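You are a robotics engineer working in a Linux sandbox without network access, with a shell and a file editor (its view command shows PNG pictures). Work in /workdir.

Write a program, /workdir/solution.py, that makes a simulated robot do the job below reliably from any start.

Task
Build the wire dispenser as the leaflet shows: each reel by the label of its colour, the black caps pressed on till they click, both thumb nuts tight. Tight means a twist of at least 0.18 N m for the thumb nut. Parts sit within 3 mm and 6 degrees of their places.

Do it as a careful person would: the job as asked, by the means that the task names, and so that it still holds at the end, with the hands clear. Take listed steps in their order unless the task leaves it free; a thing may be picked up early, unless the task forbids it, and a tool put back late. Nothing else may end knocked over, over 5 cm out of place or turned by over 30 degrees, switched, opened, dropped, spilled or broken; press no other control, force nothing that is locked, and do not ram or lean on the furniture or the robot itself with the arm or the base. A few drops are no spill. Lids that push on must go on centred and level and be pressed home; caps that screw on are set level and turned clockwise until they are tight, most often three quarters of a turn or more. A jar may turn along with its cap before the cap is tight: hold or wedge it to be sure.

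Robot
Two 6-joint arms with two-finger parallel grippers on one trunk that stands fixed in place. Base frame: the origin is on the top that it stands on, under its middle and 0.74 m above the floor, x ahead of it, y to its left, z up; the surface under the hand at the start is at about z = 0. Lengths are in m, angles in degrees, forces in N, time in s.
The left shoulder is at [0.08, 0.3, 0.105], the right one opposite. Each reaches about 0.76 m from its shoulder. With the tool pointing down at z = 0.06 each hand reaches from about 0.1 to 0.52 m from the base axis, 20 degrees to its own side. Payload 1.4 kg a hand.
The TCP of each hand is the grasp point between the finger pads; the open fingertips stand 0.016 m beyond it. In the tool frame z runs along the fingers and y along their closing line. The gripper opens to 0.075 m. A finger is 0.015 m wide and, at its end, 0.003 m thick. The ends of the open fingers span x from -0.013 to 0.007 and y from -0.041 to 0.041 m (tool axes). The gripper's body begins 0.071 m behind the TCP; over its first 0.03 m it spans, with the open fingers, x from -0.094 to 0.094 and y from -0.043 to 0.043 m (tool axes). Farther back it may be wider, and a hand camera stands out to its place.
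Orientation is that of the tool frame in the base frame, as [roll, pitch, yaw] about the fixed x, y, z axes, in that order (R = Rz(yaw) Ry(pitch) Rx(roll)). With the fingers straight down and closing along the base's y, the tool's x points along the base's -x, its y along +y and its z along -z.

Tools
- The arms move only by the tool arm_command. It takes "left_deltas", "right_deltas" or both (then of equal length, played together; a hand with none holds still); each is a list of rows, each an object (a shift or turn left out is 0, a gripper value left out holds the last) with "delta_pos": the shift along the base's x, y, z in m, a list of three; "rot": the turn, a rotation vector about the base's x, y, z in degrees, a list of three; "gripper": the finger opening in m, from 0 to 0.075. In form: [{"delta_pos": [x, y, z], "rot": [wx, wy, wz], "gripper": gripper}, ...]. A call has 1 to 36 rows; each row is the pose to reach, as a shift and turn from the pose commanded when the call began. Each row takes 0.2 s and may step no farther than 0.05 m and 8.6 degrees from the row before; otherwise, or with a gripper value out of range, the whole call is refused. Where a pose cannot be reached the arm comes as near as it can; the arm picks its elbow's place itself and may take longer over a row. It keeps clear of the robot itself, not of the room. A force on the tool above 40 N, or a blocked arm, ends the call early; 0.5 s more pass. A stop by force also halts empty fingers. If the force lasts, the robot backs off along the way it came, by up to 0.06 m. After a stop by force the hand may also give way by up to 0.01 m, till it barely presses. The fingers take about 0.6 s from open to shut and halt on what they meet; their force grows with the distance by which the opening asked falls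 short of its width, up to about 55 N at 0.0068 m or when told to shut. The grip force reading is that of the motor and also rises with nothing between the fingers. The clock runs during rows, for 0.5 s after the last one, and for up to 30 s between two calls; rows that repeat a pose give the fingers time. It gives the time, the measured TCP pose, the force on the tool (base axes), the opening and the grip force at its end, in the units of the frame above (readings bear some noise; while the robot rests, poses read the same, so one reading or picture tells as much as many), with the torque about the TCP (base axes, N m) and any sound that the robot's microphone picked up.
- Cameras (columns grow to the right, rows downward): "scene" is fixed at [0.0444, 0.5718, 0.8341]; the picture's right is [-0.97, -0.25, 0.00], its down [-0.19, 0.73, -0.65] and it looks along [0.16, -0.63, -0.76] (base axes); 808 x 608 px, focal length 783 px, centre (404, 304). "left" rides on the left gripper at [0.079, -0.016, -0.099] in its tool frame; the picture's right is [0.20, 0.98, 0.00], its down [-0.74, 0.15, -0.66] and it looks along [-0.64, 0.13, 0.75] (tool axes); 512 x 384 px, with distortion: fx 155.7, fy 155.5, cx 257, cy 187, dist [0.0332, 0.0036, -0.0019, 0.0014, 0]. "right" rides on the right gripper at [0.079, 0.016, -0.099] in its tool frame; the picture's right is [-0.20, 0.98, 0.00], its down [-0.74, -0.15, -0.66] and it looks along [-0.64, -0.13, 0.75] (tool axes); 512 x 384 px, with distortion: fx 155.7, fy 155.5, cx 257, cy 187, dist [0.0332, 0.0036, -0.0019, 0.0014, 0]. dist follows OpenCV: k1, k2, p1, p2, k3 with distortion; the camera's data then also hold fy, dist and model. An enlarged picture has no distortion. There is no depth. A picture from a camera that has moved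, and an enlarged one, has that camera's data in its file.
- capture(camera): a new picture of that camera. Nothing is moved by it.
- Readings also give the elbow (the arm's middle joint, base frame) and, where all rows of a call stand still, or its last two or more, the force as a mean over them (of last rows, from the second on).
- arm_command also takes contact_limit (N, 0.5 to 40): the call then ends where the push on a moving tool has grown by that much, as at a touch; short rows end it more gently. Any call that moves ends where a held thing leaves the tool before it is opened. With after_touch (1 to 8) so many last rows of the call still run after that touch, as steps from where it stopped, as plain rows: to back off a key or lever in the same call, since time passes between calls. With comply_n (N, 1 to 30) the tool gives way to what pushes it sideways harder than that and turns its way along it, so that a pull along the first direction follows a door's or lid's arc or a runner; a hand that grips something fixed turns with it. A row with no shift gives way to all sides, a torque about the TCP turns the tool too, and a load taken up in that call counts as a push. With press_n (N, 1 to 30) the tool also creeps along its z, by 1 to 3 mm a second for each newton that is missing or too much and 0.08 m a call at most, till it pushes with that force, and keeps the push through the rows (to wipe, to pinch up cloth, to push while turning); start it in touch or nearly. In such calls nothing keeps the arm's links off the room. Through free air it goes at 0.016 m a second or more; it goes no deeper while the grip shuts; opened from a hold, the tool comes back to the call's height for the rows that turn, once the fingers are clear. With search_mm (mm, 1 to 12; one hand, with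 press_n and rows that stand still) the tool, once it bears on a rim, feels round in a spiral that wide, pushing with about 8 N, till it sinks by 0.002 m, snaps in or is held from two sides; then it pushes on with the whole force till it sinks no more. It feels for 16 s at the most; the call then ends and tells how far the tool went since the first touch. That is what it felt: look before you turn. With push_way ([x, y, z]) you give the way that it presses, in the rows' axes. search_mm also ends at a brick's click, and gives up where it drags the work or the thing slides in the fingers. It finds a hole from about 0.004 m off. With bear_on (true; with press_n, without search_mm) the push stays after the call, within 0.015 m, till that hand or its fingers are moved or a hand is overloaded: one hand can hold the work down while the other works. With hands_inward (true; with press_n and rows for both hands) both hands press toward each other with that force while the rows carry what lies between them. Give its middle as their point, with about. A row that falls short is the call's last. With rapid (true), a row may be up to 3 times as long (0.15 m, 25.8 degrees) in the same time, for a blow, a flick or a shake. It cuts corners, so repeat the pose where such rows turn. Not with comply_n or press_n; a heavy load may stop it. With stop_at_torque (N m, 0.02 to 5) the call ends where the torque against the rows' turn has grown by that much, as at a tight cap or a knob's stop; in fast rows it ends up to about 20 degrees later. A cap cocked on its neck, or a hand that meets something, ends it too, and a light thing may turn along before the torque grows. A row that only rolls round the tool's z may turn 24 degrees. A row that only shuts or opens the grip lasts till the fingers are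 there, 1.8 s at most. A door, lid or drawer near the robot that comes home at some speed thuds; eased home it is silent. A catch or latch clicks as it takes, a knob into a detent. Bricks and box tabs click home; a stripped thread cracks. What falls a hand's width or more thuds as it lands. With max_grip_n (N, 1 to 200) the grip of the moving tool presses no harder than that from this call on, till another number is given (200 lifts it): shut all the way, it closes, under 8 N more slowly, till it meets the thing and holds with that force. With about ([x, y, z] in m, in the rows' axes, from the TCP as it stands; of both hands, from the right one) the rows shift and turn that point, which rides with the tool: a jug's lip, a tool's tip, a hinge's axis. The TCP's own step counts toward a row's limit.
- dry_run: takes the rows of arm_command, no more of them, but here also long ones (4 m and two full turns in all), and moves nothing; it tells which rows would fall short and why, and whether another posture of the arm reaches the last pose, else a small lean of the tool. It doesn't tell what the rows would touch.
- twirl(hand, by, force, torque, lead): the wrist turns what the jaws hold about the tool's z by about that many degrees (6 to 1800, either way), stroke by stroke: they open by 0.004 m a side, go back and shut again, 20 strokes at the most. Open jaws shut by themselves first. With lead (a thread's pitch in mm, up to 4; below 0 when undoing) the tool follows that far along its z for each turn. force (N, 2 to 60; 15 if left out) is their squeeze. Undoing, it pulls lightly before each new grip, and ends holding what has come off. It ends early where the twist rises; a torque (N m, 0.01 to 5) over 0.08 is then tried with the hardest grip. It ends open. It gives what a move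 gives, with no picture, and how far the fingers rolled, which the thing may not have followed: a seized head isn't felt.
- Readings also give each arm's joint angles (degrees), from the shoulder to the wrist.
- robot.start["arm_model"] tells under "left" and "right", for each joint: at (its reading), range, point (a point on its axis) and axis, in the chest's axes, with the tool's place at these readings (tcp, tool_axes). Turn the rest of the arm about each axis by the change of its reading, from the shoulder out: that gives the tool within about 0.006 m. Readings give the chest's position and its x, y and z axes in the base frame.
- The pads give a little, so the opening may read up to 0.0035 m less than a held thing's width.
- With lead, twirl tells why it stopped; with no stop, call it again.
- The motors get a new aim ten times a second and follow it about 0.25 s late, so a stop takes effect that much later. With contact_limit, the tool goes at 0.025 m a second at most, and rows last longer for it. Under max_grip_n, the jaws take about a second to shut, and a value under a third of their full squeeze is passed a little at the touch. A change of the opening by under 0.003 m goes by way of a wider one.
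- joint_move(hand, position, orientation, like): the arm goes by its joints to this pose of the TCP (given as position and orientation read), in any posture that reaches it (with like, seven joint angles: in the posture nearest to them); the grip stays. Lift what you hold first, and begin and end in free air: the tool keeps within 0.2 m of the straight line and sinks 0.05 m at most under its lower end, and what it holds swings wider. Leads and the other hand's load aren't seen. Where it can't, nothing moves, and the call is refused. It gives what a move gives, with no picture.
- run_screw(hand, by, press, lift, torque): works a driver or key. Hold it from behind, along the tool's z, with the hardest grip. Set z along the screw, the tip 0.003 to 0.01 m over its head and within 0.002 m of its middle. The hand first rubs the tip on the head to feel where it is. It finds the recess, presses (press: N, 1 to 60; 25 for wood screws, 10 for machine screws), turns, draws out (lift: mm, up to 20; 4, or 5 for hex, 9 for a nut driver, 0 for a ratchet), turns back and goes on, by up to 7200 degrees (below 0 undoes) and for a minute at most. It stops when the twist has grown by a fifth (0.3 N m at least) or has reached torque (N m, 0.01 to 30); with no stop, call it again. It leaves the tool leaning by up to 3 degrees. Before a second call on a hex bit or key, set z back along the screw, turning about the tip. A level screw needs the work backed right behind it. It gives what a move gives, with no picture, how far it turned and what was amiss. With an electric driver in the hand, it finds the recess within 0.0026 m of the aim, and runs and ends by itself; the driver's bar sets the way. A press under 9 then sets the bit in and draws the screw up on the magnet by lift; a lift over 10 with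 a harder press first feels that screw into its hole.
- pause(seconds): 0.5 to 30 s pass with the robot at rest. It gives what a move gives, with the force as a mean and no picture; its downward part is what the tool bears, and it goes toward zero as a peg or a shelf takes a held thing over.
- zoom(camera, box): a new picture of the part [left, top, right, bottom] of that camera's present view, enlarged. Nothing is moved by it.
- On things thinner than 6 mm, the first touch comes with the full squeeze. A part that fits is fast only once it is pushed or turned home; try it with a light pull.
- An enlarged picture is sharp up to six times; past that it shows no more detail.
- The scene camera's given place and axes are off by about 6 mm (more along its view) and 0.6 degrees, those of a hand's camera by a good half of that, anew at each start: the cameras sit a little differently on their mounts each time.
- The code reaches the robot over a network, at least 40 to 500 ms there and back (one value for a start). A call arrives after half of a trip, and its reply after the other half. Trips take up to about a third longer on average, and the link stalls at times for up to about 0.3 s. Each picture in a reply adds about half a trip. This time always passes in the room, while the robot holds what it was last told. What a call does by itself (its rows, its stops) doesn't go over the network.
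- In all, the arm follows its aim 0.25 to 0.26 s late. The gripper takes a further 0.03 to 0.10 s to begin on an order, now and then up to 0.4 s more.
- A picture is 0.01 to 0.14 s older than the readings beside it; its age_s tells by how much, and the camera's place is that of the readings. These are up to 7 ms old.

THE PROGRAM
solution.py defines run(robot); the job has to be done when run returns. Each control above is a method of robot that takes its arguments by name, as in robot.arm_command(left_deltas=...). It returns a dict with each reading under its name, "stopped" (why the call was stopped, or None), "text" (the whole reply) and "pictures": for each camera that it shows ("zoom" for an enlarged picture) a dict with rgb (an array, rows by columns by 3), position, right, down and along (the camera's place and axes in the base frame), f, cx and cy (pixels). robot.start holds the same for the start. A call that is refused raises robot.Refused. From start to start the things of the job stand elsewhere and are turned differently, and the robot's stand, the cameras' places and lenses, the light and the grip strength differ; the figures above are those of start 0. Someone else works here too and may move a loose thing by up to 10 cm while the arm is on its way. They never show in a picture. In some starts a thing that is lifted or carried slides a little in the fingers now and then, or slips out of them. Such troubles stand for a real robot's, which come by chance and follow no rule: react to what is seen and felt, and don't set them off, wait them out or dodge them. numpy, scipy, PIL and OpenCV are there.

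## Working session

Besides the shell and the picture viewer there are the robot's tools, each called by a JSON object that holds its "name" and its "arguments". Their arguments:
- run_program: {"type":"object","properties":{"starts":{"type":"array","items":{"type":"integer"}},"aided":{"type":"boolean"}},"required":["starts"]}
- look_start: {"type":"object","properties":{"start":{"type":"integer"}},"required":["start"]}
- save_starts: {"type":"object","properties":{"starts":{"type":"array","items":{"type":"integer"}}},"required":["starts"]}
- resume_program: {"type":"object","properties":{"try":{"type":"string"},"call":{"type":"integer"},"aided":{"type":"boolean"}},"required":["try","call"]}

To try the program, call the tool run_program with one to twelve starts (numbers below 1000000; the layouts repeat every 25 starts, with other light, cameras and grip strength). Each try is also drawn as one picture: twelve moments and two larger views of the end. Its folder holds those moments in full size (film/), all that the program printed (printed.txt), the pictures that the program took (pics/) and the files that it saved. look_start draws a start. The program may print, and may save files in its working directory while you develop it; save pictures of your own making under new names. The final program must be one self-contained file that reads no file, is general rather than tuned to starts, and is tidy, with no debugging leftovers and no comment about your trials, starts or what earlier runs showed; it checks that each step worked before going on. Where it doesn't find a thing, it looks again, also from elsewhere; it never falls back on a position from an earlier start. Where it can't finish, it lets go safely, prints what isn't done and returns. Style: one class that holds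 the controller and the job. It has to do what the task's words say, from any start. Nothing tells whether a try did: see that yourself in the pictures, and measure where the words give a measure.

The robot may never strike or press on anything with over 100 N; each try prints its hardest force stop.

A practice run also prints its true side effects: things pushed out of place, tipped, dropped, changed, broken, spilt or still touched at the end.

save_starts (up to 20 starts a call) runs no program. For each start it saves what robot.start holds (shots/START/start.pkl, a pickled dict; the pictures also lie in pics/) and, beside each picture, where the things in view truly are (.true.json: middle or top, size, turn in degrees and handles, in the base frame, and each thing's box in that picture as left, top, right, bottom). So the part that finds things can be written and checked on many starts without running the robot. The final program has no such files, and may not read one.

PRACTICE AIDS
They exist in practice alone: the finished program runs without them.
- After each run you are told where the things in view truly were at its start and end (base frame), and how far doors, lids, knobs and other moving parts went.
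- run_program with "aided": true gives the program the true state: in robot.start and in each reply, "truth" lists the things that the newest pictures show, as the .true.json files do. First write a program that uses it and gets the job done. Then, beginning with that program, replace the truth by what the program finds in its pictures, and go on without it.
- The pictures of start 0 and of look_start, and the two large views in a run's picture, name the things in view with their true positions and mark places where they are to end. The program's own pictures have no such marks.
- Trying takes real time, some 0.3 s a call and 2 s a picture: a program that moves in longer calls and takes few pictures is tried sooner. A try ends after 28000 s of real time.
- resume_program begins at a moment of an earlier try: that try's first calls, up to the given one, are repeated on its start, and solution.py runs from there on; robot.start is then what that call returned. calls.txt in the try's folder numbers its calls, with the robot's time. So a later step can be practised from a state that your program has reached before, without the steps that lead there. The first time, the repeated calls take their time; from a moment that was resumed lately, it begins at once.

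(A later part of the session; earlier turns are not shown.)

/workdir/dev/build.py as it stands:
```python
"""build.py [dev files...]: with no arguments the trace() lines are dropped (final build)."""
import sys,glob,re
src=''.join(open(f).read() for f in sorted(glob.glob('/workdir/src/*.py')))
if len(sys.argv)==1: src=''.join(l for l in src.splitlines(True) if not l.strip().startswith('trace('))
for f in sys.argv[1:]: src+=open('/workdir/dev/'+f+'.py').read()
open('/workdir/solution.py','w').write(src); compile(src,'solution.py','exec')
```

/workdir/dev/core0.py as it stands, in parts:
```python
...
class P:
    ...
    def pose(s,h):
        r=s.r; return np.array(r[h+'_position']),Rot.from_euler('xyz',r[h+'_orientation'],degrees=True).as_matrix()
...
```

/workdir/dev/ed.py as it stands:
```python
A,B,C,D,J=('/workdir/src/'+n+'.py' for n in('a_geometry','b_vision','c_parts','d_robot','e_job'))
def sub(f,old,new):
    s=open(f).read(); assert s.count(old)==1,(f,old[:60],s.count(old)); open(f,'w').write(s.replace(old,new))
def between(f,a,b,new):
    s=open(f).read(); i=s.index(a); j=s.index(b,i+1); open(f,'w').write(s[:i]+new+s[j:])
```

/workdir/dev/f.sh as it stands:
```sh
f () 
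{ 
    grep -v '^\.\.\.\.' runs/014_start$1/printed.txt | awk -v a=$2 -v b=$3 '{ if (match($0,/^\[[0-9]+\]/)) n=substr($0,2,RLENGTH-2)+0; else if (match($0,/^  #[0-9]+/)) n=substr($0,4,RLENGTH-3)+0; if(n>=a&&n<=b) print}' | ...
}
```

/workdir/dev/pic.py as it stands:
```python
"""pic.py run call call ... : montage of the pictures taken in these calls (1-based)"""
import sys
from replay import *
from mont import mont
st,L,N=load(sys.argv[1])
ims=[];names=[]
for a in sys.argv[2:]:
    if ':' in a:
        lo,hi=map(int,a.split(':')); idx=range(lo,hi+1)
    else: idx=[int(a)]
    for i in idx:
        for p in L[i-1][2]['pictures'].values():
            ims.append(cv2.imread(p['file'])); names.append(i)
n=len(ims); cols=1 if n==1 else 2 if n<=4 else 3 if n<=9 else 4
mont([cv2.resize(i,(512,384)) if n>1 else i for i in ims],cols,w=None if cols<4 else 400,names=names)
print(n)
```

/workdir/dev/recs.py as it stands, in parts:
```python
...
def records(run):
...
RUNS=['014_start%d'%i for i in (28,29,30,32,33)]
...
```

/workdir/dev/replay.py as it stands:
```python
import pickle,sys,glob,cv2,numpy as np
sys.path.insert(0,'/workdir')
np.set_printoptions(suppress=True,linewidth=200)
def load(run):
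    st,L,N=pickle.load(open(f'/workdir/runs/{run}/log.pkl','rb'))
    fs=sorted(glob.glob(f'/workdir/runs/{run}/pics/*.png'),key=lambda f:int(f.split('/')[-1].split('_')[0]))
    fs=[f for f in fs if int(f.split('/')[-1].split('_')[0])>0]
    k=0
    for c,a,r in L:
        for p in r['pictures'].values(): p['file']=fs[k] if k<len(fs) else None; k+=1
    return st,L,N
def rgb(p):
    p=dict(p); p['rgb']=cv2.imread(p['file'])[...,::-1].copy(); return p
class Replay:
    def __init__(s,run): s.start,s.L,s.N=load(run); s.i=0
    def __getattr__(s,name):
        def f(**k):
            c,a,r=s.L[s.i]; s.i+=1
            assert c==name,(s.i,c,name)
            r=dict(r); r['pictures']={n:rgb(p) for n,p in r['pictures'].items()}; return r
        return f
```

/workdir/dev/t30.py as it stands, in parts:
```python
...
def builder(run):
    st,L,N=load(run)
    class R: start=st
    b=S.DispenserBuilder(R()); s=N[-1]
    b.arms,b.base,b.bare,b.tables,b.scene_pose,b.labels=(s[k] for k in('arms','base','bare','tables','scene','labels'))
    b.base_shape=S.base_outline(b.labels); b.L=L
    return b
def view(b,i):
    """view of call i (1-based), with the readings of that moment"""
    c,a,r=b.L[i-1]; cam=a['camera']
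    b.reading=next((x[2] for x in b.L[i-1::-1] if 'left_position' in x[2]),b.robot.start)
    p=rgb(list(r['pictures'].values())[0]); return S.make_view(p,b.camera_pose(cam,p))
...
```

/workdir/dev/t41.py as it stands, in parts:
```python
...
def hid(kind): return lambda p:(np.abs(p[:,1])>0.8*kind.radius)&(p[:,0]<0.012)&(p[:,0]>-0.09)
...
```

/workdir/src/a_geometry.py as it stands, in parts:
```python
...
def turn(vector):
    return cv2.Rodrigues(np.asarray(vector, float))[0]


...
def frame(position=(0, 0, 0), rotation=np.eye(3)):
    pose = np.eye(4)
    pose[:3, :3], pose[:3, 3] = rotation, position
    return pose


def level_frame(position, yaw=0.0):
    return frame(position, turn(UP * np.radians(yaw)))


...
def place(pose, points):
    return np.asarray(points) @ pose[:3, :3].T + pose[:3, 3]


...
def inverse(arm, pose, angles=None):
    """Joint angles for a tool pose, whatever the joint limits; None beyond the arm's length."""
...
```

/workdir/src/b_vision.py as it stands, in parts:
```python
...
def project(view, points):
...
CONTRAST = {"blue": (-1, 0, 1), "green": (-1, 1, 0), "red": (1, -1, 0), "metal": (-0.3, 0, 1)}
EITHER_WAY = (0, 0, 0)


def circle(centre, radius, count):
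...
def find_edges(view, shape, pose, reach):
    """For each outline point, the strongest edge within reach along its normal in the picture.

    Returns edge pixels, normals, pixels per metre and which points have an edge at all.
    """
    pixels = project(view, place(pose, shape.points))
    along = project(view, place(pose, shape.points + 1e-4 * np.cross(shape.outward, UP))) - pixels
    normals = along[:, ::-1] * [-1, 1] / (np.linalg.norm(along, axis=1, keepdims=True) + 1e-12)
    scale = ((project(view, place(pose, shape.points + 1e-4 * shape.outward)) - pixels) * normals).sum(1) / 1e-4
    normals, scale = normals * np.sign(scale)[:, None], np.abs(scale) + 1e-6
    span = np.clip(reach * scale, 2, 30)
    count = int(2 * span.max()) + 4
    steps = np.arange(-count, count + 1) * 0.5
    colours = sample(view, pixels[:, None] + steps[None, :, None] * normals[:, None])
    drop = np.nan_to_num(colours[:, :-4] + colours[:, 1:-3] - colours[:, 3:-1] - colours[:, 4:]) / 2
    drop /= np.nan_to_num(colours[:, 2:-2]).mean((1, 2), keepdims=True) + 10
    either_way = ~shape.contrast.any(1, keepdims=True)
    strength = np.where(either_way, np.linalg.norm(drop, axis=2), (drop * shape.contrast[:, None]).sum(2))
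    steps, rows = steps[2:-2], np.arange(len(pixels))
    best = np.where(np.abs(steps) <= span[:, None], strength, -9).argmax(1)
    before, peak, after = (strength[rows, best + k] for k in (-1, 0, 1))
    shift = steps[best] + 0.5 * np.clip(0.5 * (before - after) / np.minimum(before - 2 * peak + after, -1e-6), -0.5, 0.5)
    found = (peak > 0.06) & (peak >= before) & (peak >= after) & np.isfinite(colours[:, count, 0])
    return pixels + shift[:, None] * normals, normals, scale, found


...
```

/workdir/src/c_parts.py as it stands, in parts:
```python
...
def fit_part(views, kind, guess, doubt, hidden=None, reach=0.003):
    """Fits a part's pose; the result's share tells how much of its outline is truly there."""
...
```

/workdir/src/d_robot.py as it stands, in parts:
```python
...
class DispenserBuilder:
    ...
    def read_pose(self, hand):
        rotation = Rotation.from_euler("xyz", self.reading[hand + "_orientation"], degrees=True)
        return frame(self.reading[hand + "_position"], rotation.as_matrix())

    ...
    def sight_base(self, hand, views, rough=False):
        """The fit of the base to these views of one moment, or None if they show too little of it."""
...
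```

View /workdir/pics/t.png

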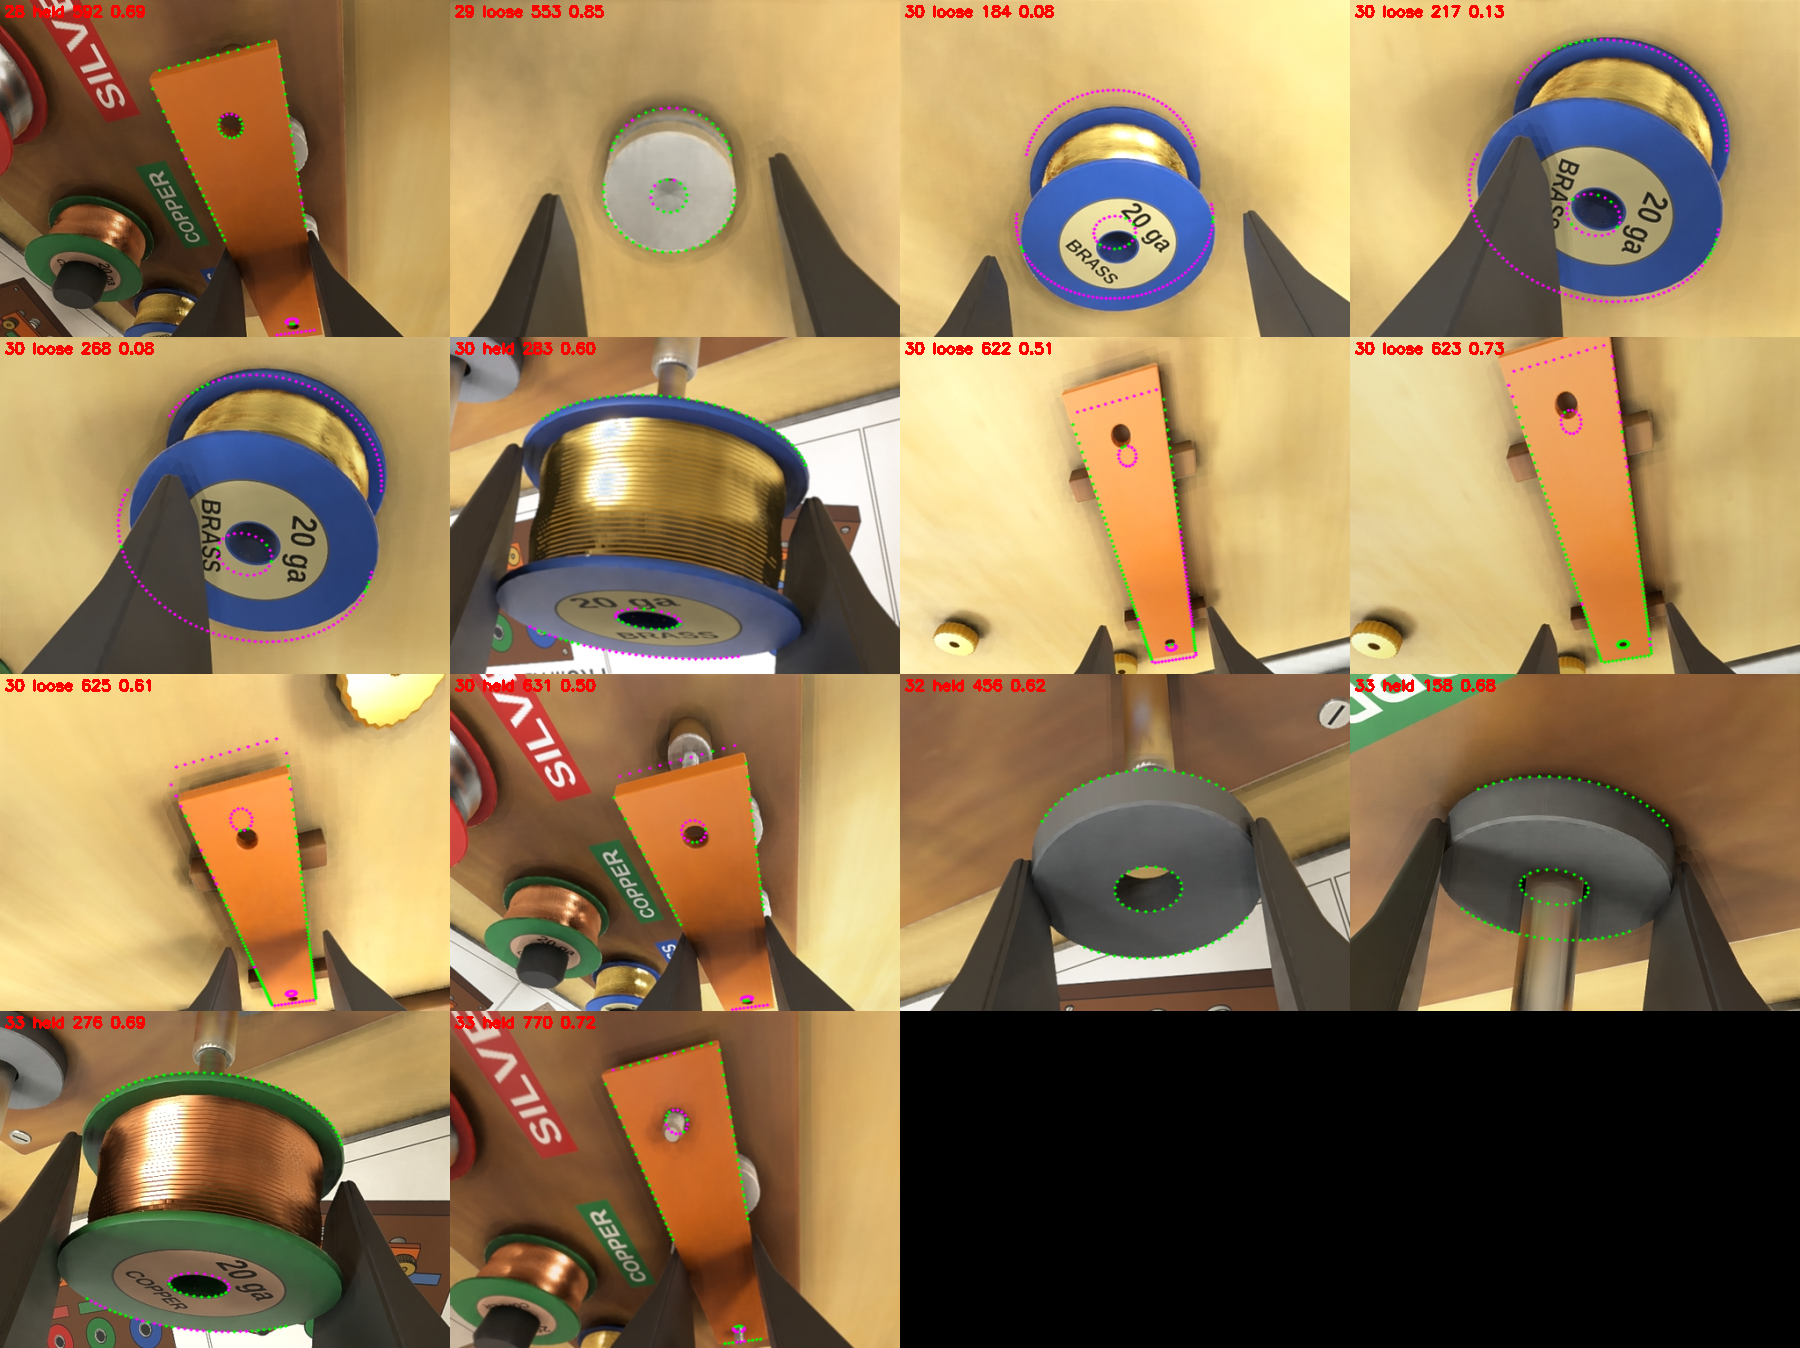

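```bash
cd /workdir && PYTHONPATH=dev python3 - <<'EOF'
from ed import *
s=open(C).read()
s=s.rstrip('\n')+'''


def locate_part(view, kind, guess, doubt, hidden=None):
    """The best fit of a part that may be a centimetre from the guess."""
    fits = []
    for offset, reach in itertools.product(0.006 * np.vstack([np.zeros(3), -np.eye(3)[::-1], np.eye(3)[::-1]]), (0.003, 0.007)):
        fits.append(fit_part([view], kind, guess @ frame(offset), doubt, hidden, reach))
        if fits[-1].share > 0.85:
            break
    best = max(fits, key=lambda fit: fit.share)
    return max(fit_part([view], kind, best.pose, doubt, hidden, 0.0015), best, key=lambda fit: round(fit.share, 1))

'''
open(C,'w').write(s)
sub(B,"""    normals, scale = normals * np.sign(scale)[:, None], np.abs(scale) + 1e-6
""","""    normals, scale = normals * np.sign(scale)[:, None], np.abs(scale) + 1e-6
    if ISO: scale = view.focal[0] / np.maximum((place(pose, shape.points) - view.pose[:3, 3]) @ view.pose[:3, 2], 0.02)
""")
sub(B,'EITHER_WAY = (0, 0, 0)\n','EITHER_WAY = (0, 0, 0)\nISO = True\n')
EOF
python3 dev/build.py hook; . dev/f.sh; f 30 179 285 210 | grep -v "^   [a-z]" | head -90; cd dev; cat > t44.py <<'EOF'
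import os; os.environ['OMP_NUM_THREADS']='1'; os.environ['OPENBLAS_NUM_THREADS']='1'
from t41 import *
from multiprocessing import Pool
def job(iso):
  S.ISO=iso; txt=''
  data=[records(run) for run in RUNS+['014_start25']]
  for kind in S.KINDS:
    G={}; sh=[]; lo=[]; ba=[]
    for k,(b,R) in enumerate(data):
        for r in R:
            if r['kind'] is not kind or (k==1 and r['call']>850): continue
            if r['what']=='held':
                if len(G.get((k,r['take']['call']),[]))>=4: continue
                v=view(b,r['call']); v.pose=b.arms[r['hand']].mount
                f=S.locate_part(v,kind,r['take']['grip'],[0.003,0.001,0.003,0.015,0.1,0.015],hid(kind))
                G.setdefault((k,r['take']['call']),[]).append(np.r_[f.pose[:3,3]*1000,(f.pose-r['take']['grip'])[:3,3]*1000]); sh.append(f.share)
                if 'line' in r and len(G[k,r['take']['call']])<3:
                    fit=b.sight_base(r['hand'],[view(b,r['call']+1),view(b,r['call']+2)]); ba.append(0 if fit is None else fit.on_edge.sum())
            elif r['what']=='loose':
                t=.015 if kind.length else 1e-4
                f=S.locate_part(view(b,r['call']),kind,S.level_frame(r['guess']/1000,r['yaw']),[.005,.005,.004,t,t,.05 if kind.length else 1e-4]); lo.append(f.share)
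    d=np.vstack([np.abs(np.diff(np.array(g)[:-1,:3],axis=0)) for g in G.values() if len(g)>2]); m=np.array([g[0][3:] for g in G.values()])
    txt+=f"{iso} {kind.name} held share {np.percentile(sh,[0,10,50]).round(2)} step {np.percentile(d,[50,90,100],axis=0)[:,0].round(2)} from grasp {np.median(m,0).round(1)} {m.std(0).round(1)} loose {np.sort(lo)[:4].round(2)} {np.median(lo).round(2)} base {np.sort(ba)[:3]} {np.median(ba)}\n"
  return txt
if __name__=='__main__':
    for t in Pool(2).map(job,[False,True]): print(t)
EOF
time python3 t44.py
```

```text
[179] seated felt washer 0.83 [0.8 0.2 1. ] [-0.1  0.2  0. ]
[179] ===== blue reel [0.048 0.085] 346.3
[179] pick blue reel [0.411 0.014 0.   ] right 27 12 0.02 direct
[182] loose blue reel 0.96 [415.2  15.6   4.2] [-1.8 -1.4  4.2] -0.0
[184] loose blue reel 0.09 [416.   15.5   4.3] [ 0.8 -0.1  0.1] -0.0
[185] pick blue reel [0.415 0.016 0.004] right 12 6 0.02 direct
[188] loose blue reel 0.93 [418.   16.3   5.6] [-3.3 -0.3  5.6] -0.0
[190] loose blue reel 0.97 [420.2  18.7   8.3] [2.3 2.4 2.8] -0.0
[191]     settle [18.9 15.9 -0.6]
  #192 t=374.5 arm_command: None | right hand out of reach, approached as far as the arm can: row 2 (row 2: joint 4 at its end (1 is at the shoulder); short by 0.013 m and 3.0 degrees)
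[192]     settle [1.  2.  3.7]
[192] take 11 6 0.0674 [-4.8, -6.1, -2.9]
[193] pick blue reel [0.42  0.019 0.008] right 72 12 0.03 direct
  #194 t=378.0 arm_command: None | right hand out of reach, approached as far as the arm can: row 1 (row 1: joint 4 at its end (1 is at the shoulder); short by 0.024 m and 0.0 degrees)
  #195 t=379.2 arm_command: None | right hand out of reach, approached as far as the arm can: row 2 (row 2: joint 4 at its end (1 is at the shoulder); short by 0.024 m and 0.0 degrees)
[197] loose blue reel 0.82 [414.3  14.1   5.5] [-3.3  0.1  5.5] -0.0
[199] loose blue reel 0.95 [414.6  17.6   4.5] [ 0.3  3.5 -1. ] -0.0
[200]     settle [11.8 12.   0.5]
[201]     settle [-0.9 -0.8 -0.9]
[202]     down [-12.6 -12.7  -2.6]
[202] take 72 6 0.0674 [5.6, 6.4, 1.9]
[203] pick blue reel [0.415 0.018 0.005] right -18 6 0.08 direct
[206] loose blue reel 0.99 [414.4  15.8   4.7] [-2.9  0.8  4.7] -0.0
[208] loose blue reel 0.99 [415.   16.    4.8] [0.6 0.2 0.2] -0.0
[209]     settle [0.4 0.1 0.1]
[210]     down [-4.5 -2.5 -2.9]
[210] take -18 6 0.0674 [5.0, 5.3, 1.7]
[211] pick blue reel [0.415 0.016 0.005] right 102 6 0.08 direct
  #212 t=415.0 arm_command: None | right hand out of reach, approached as far as the arm can: row 5 (row 5: joint 4 at its end (1 is at the shoulder); short by 0.002 m and 4.0 degrees)
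  #213 t=416.6 arm_command: None | right hand out of reach, approached as far as the arm can: row 3 (row 3: joint 4 at its end (1 is at the shoulder); short by 0.002 m and 8.0 degrees)
[215] loose blue reel 0.94 [413.3  19.9   6.9] [-3.3 -0.8  6.9] -0.0
[217] loose blue reel 0.09 [412.5  18.6   6.8] [-0.8 -1.2 -0.1] -0.0
[218] pick blue reel [0.413 0.02  0.007] right -48 6 0.17 direct
  #219 t=428.0 arm_command: None | right hand out of reach, approached as far as the arm can: row 4 (row 4: joint 4 at its end (1 is at the shoulder); short by 0.001 m and 4.0 degrees)
  #220 t=429.2 arm_command: None | right hand out of reach, approached as far as the arm can: row 2 (row 2: joint 4 at its end (1 is at the shoulder); short by 0.001 m and 4.0 degrees)
[222] loose blue reel 0.95 [413.4  18.8   5.5] [-0.6 -1.7  5.5] -0.0
  #223 t=431.8 arm_command: None | right hand out of reach, approached as far as the arm can: row 2 (row 2: joint 4 at its end (1 is at the shoulder); short by 0.001 m and 8.0 degrees)
[224] loose blue reel 0.96 [413.7  19.2   7.5] [0.2 0.4 2. ] -0.0
  #225 t=433.3 arm_command: None | right hand out of reach, approached as far as the arm can: row 2 (row 2: joint 4 at its end (1 is at the shoulder); short by 0.002 m and 8.0 degrees)
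[225]     settle [ 7.8 -1.7 38. ]
  #226 t=434.5 arm_command: None | right hand out of reach, approached as far as the arm can: row 2 (row 2: joint 4 at its end (1 is at the shoulder); short by 0.002 m and 4.0 degrees)
[226]     settle [ 4.7 -4.8 32.5]
[226] take -48 6 0.0674 [3.2, 2.7, -2.6]
[227] pick blue reel [0.414 0.019 0.007] right 42 6 0.3 direct
[230] loose blue reel 0.96 [415.9  20.2   5.6] [-2.5 -1.7  5.6] -0.0
[232] loose blue reel 0.96 [417.2  22.    8.9] [1.4 1.8 3.3] -0.0
  #233 t=451.4 arm_command: stopped in row 8 (right hand): | stopped in row 8 (right hand): the force on the tool passed its limit at 40 N (the readings are from after the stop)
[233]     settle [ 29.5  25.7 -10.6]
  #234 t=452.6 arm_command: stopped in row 2 (right hand): | stopped in row 2 (right hand): the force on the tool passed its limit at 40 N (the readings are from after the stop)
[234]     settle [ 28.1  24.3 -12.7]
[234] take 42 6 0.0674 [3.6, 4.5, 1.3]
[235] pick blue reel [0.417 0.022 0.009] right 12 12 0.33 direct
[238] loose blue reel 0.94 [415.9  17.5   4.6] [-3.3 -0.5  4.6] -0.0
[240] loose blue reel 0.9 [417.5  19.6   7.1] [1.6 2.1 2.5] -0.0
[241]     settle [29.2 24.8  0.5]
[242]     settle [ 5.7  5.  -2.2]
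[242] take 12 6 0.0674 [-7.2, -7.2, -5.5]
[243] pick blue reel [0.418 0.02  0.007] right 72 6 0.32 direct
  #244 t=472.4 arm_command: None | right hand out of reach, approached as far as the arm can: row 1 (row 1: joint 4 at its end (1 is at the shoulder); short by 0.012 m and 0.0 degrees)
  #245 t=473.4 arm_command: None | right hand out of reach, approached as far as the arm can: row 1 (row 1: joint 4 at its end (1 is at the shoulder); short by 0.021 m and 0.0 degrees)
[247] loose blue reel 0.83 [416.2  17.5   5.7] [-3.4 -0.1  5.7] -0.0
[249] loose blue reel 0.96 [417.   21.2   4.7] [ 0.8  3.6 -1. ] -0.0
[250]     settle [24.7 26.5 -5. ]
[251]     settle [13.2  9.7 -0.3]
[251] take 72 6 0.0674 [-0.6, -0.5, -3.3]
[252] pick blue reel [0.417 0.021 0.005] right -18 6 0.38 direct
  #253 t=488.8 arm_command: None | right hand out of reach, approached as far as the arm can: row 1 (row 1: joint 4 at its end (1 is at the shoulder); short by 0.023 m and 0.0 degrees)
  #254 t=490.1 arm_command: None | right hand out of reach, approached as far as the arm can: row 2 (row 2: joint 4 at its end (1 is at the shoulder); short by 0.024 m and 0.0 degrees)
[256] loose blue reel 0.81 [422.7  12.2   5.1] [-1.  -2.3  5.1] -0.0
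[258] loose blue reel 0.88 [425.3  10.2   3.8] [ 2.6 -1.9 -1.3] -0.0
[259]     settle [7.9 5.4 0.6]
[260]     settle [ 0.8  1.4 -2.5]
[261]     down [-13.   -8.9   0.2]
[261] take -19 6 0.0674 [5.4, 4.9, 2.4]
[262] pick blue reel [0.425 0.01  0.004] right 100 6 0.38 direct
  #263 t=509.1 arm_command: None | right hand out of reach, approached as far as the arm can: row 4 (row 4: joint 4 at its end (1 is at the shoulder); short by 0.001 m and 4.0 degrees)
  #264 t=510.6 arm_command: None | right hand out of reach, approached as far as the arm can: row 3 (row 3: joint 4 at its end (1 is at the shoulder); short by 0.002 m and 8.0 degrees)
[266] loose blue reel 0.96 [422.3   9.4   7.8] [-3.   0.2  7.8] -0.0
[268] loose blue reel 0.08 [420.7   7.8   7.5] [-1.6 -1.6 -0.3] -0.0
[269] pick blue reel [0.422 0.009 0.008] left -39 30 0.39 direct
[275] loose blue reel 1.0 [420.8   4.8  -1. ] [ 1.8 -1.3 -1. ] 0.0
[277] loose blue reel 1.0 [420.5   4.6  -1.6] [-0.3 -0.2 -0.6] 0.0
[278]     settle [ 0.2 -0.5 -0.2]
[279]     down [ 0.2  0.2 -0.3]
[280] take -39 30 0.0542 [-4.8, 3.1, 1.0]
[283] held 0.59 8 [-0.1 -0.2 18.8] [-1.1 -0.2  0.2] [-0.1 -1.   0.1]
[285] sight left 239 78 [0.22 0.21 0.28 1.98 2.88 1.31] [ 1.   0.1 -0.7] [-0.16  0.03  0.32]
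[285] line [  1.1  -2.2 -56.4] [0. 0. 0.] [0.4, 0.0, 0.9]
False felt washer held share [0.61 0.76 0.96] step [0.04 0.18 1.74] from grasp [-0.5 -0.  -1.2] [0.8 0.2 0.8] loose [0.11 0.73 0.74 0.78] 1.0 base [ 98  98 124] 185.0
False blue reel held share [0.6  0.69 0.93] step [0.03 0.1  0.19] from grasp [ 0.1 -0.  -0.9] [0.7 0.2 0.7] loose [0.77 0.78 0.82 0.83] 0.96 base [135 139 153] 167.5
False green reel held share [0.69 0.73 0.88] step [0.06 0.09 0.16] from grasp [ 0.6 -0.  -0.9] [1.  0.3 0.7] loose [0.92 0.93 0.94 0.94] 0.98 base [177 183 185] 187.5
False red reel held share [0.86 0.86 0.91] step [0.05 0.12 0.15] from grasp [ 0.1  0.1 -1.7] [0.6 0.2 0.5] loose [0.9  0.91 0.93 0.93] 0.95 base [154 158 161] 166.5
False black cap held share [0.78 0.86 0.93] step [0.02 0.05 0.09] from grasp [-0.6  0.  -1.4] [0.8 0.2 0.5] loose [0.82 0.85 0.85 0.85] 0.91 base [107 107 108] 166.0
False nylon roller held share [0.87 0.9  0.98] step [0.03 0.08 0.09] from grasp [-0.2  0.1 -0.9] [0.5 0.2 0.5] loose [0.85 0.88 0.89 0.89] 0.97 base [147 149 155] 191.0
False guard held share [0.67 0.77 0.91] step [0.07 0.3  0.6 ] from grasp [-1.   0.1 -1.4] [3.1 0.2 1.4] loose [0.71 0.76 0.93 0.93] 0.95 base [113 114 115] 119.5
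False thumb nut held share [0.96 0.97 0.99] step [0.09 0.13 0.18] from grasp [ 0.   0.1 -1.2] [0.8 0.2 0.6] loose [0.5  0.53 0.81 0.82] 0.88 base [ 99 100 101] 112.5

True felt washer held share [0.59 0.76 0.95] step [0.05 0.15 1.72] from grasp [-0.5 -0.  -1.2] [0.8 0.2 0.8] loose [0.13 0.79 0.8  0.83] 1.0 base [ 99  99 125] 186.5
True blue reel held share [0.58 0.69 0.96] step [0.02 0.09 0.17] from grasp [ 0.1 -0.  -0.9] [0.7 0.2 0.7] loose [0.77 0.78 0.82 0.84] 0.96 base [137 140 154] 169.0
True green reel held share [0.77 0.79 0.89] step [0.06 0.11 0.12] from grasp [ 0.6 -0.1 -1.2] [0.9 0.3 0.7] loose [0.93 0.94 0.94 0.94] 0.98 base [176 183 185] 188.0
True red reel held share [0.87 0.88 0.92] step [0.04 0.08 0.1 ] from grasp [ 0.1  0.1 -1.8] [0.6 0.2 0.5] loose [0.91 0.91 0.93 0.94] 0.95 base [156 157 164] 167.5
True black cap held share [0.78 0.85 0.93] step [0.03 0.05 0.09] from grasp [-0.6  0.  -1.4] [0.8 0.2 0.6] loose [0.8  0.84 0.85 0.85] 0.91 base [107 108 110] 167.0
True nylon roller held share [0.82 0.89 0.98] step [0.03 0.08 0.17] from grasp [-0.2  0.1 -0.9] [0.5 0.2 0.5] loose [0.86 0.89 0.89 0.89] 0.97 base [148 151 156] 191.5
True guard held share [0.8  0.84 0.93] step [0.03 0.14 0.2 ] from grasp [-1.1  0.  -1.4] [3.1 0.2 1.5] loose [0.71 0.79 0.93 0.95] 0.96 base [113 114 116] 120.0
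True thumb nut held share [0.95 0.96 0.99] step [0.07 0.13 0.21] from grasp [-0.   0.1 -1.1] [0.8 0.2 0.5] loose [0.55 0.56 0.81 0.81] 0.89 base [100 101 101] 111.5

real	1m32.730s
user	2m49.752s
sys	0m2.945s
```

```bash
cd /workdir && PYTHONPATH=dev python3 - <<'EOF'
from ed import *
sub(B,"""    scale = ((project(view, place(pose, shape.points + 1e-4 * shape.outward)) - pixels) * normals).sum(1) / 1e-4
    normals, scale = normals * np.sign(scale)[:, None], np.abs(scale) + 1e-6
    if ISO: scale""","""    outward = project(view, place(pose, shape.points + 1e-4 * shape.outward)) - pixels
    normals *= np.sign((outward * normals).sum(1, keepdims=True))
    scale""")
sub(B,'ISO = True\n','')
EOF
python3 dev/build.py hook; cd dev; cat > t45.py <<'EOF'
from t30 import *
from scipy.spatial.transform import Rotation as Ro
b=builder('014_start30'); arm=b.arms['right']; print(np.degrees(arm.offsets).round(1),np.degrees(arm.limits).round().tolist())
for n in (180,183,186,189,191,192,194,195,198,200,201,202,231,233,234):
    c,a,r=b.L[n-1]; b.reading=next(x[2] for x in b.L[n-2::-1] if 'left_position' in x[2]); p0=b.read_pose('right'); q0=np.radians(b.reading['right_joint angles'])[S.JOINTS]
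    rows=a['right_deltas']; Q=[]
    for row in rows:
        P=S.frame(p0[:3,3]+row['delta_pos'],S.turn(np.radians(row['rot']))@p0[:3,:3]); Q.append(np.degrees(S.inverse(arm,P,q0)))
    Q=np.array(Q); print(n,len(rows),'goal',Q[-1].round(1),'max4 %.1f'%Q[:,3].max(),'got',np.array(r['right_joint angles'])[S.JOINTS],'miss',((r['right_position']-P[:3,3])*1000).round(1),r['right_ft_force'])
EOF
python3 t45.py; python3 pic.py 014_start30 181 187 190 229 232 237 240; grep "#19[245] " ../runs/014_start30/printed.txt
```

```text
[-4.  -0.2  1.9  3.6 -0.2 -1.9] [[-148.0, 173.0], [-88.0, 118.0], [2.0, 175.0], [-88.0, 88.0], [2.0, 178.0], [-118.0, 118.0]]
180 22 goal [45.7 45.6 51.7 65.8 93.3 16.5] max4 76.9 got [45.9 45.2 51.4 66.8 94.  16.7] miss [-1.7 -2.4  3.7] [-3.8, -4.1, -0.8]
183 12 goal [45.6 57.9 32.1 78.7 90.2  1.9] max4 80.3 got [45.6 57.4 33.  77.6 89.9  1.7] miss [1.2 1.7 0.1] [-5.8, -5.0, -1.3]
186 15 goal [44.3 53.2 37.2 79.1 93.1 30.5] max4 85.3 got [44.3 52.5 37.7 79.4 93.3 30.9] miss [-1.7 -2.2  3. ] [2.5, 2.1, 1.5]
189 9 goal [44.2 58.5 30.6 80.3 93.1 30.5] max4 81.9 got [44.2 59.8 28.3 76.2 92.9 30.3] miss [16.7 17.1  1.2] [0.6, 2.0, -0.3]
191 10 goal [44.2 61.6 23.9 83.9 93.1 30.6] max4 85.5 got [44.1 59.7 27.8 76.  92.8 30.5] miss [16.8 16.1  1.9] [-7.3, -6.0, -4.7]
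192 10 goal [44.2 61.6 23.9 83.9 93.1 30.6] max4 85.5 got [44.2 56.7 32.4 78.1 92.8 30.6] miss [0.8 2.  4.8] [-4.8, -6.1, -2.9]
194 19 goal [ 45.7  50.2  41.4  72.6  84.3 -27.3] max4 87.1 got [44.2 53.9 37.6 80.  93.1 30.6] miss [-16.5 -11.  -13.3] [-2.0, -1.6, -4.0]
195 19 goal [ 45.7  50.2  41.4  72.6  84.3 -27.3] max4 87.1 got [44.1 48.4 42.9 81.5 93.2 30.6] miss [-31.7 -26.5   7. ] [4.5, 5.1, -0.8]
198 17 goal [ 46.9  56.   35.4  78.1  87.3 -26.6] max4 82.2 got [ 48.7  49.8  46.3  76.5  93.2 -24.3] miss [-18.1 -20.8   4.5] [1.0, 1.0, 1.2]
200 10 goal [ 47.1  57.3  33.   79.1  87.3 -26.4] max4 80.7 got [ 47.1  58.6  30.4  77.2  87.2 -26.3] miss [10.2 11.9  1.6] [-6.2, -6.0, -1.9]
201 10 goal [ 47.1  57.3  33.   79.1  87.3 -26.4] max4 80.7 got [ 47.1  56.9  34.1  78.6  87.3 -26.5] miss [-0.7 -0.8 -1. ] [-6.2, -6.4, -1.8]
202 7 goal [ 47.1  55.4  44.2  69.8  87.3 -26.4] max4 76.2 got [ 47.1  55.9  44.4  73.4  87.3 -26.6] miss [-10.9 -12.7  -4.3] [5.6, 6.4, 1.9]
231 9 goal [46.  60.6 26.5 81.6 90.2  1.9] max4 83.2 got [46.  60.1 28.6 76.5 90.2  2. ] miss [10.3 11.8 -4.1] [4.3, 5.0, -0.4]
233 10 goal [46.  64.2 18.7 85.8 90.2  2. ] max4 87.4 got [46.1 62.3 25.  73.2 90.6  2.1] miss [26.3 26.5 -7.3] [-18.4, -19.1, -9.6]
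234 11 goal [46.  64.1 18.8 85.8 90.2  2. ] max4 87.4 got [46.1 62.5 25.  73.5 90.7  2.1] miss [25.2 25.1 -9.6] [3.6, 4.5, 1.3]
7
  #192 t=374.5 arm_command: None | right hand out of reach, approached as far as the arm can: row 2 (row 2: joint 4 at its end (1 is at the shoulder); short by 0.013 m and 3.0 degrees)
  #194 t=378.0 arm_command: None | right hand out of reach, approached as far as the arm can: row 1 (row 1: joint 4 at its end (1 is at the shoulder); short by 0.024 m and 0.0 degrees)
  #195 t=379.2 arm_command: None | right hand out of reach, approached as far as the arm can: row 2 (row 2: joint 4 at its end (1 is at the shoulder); short by 0.024 m and 0.0 degrees)
```

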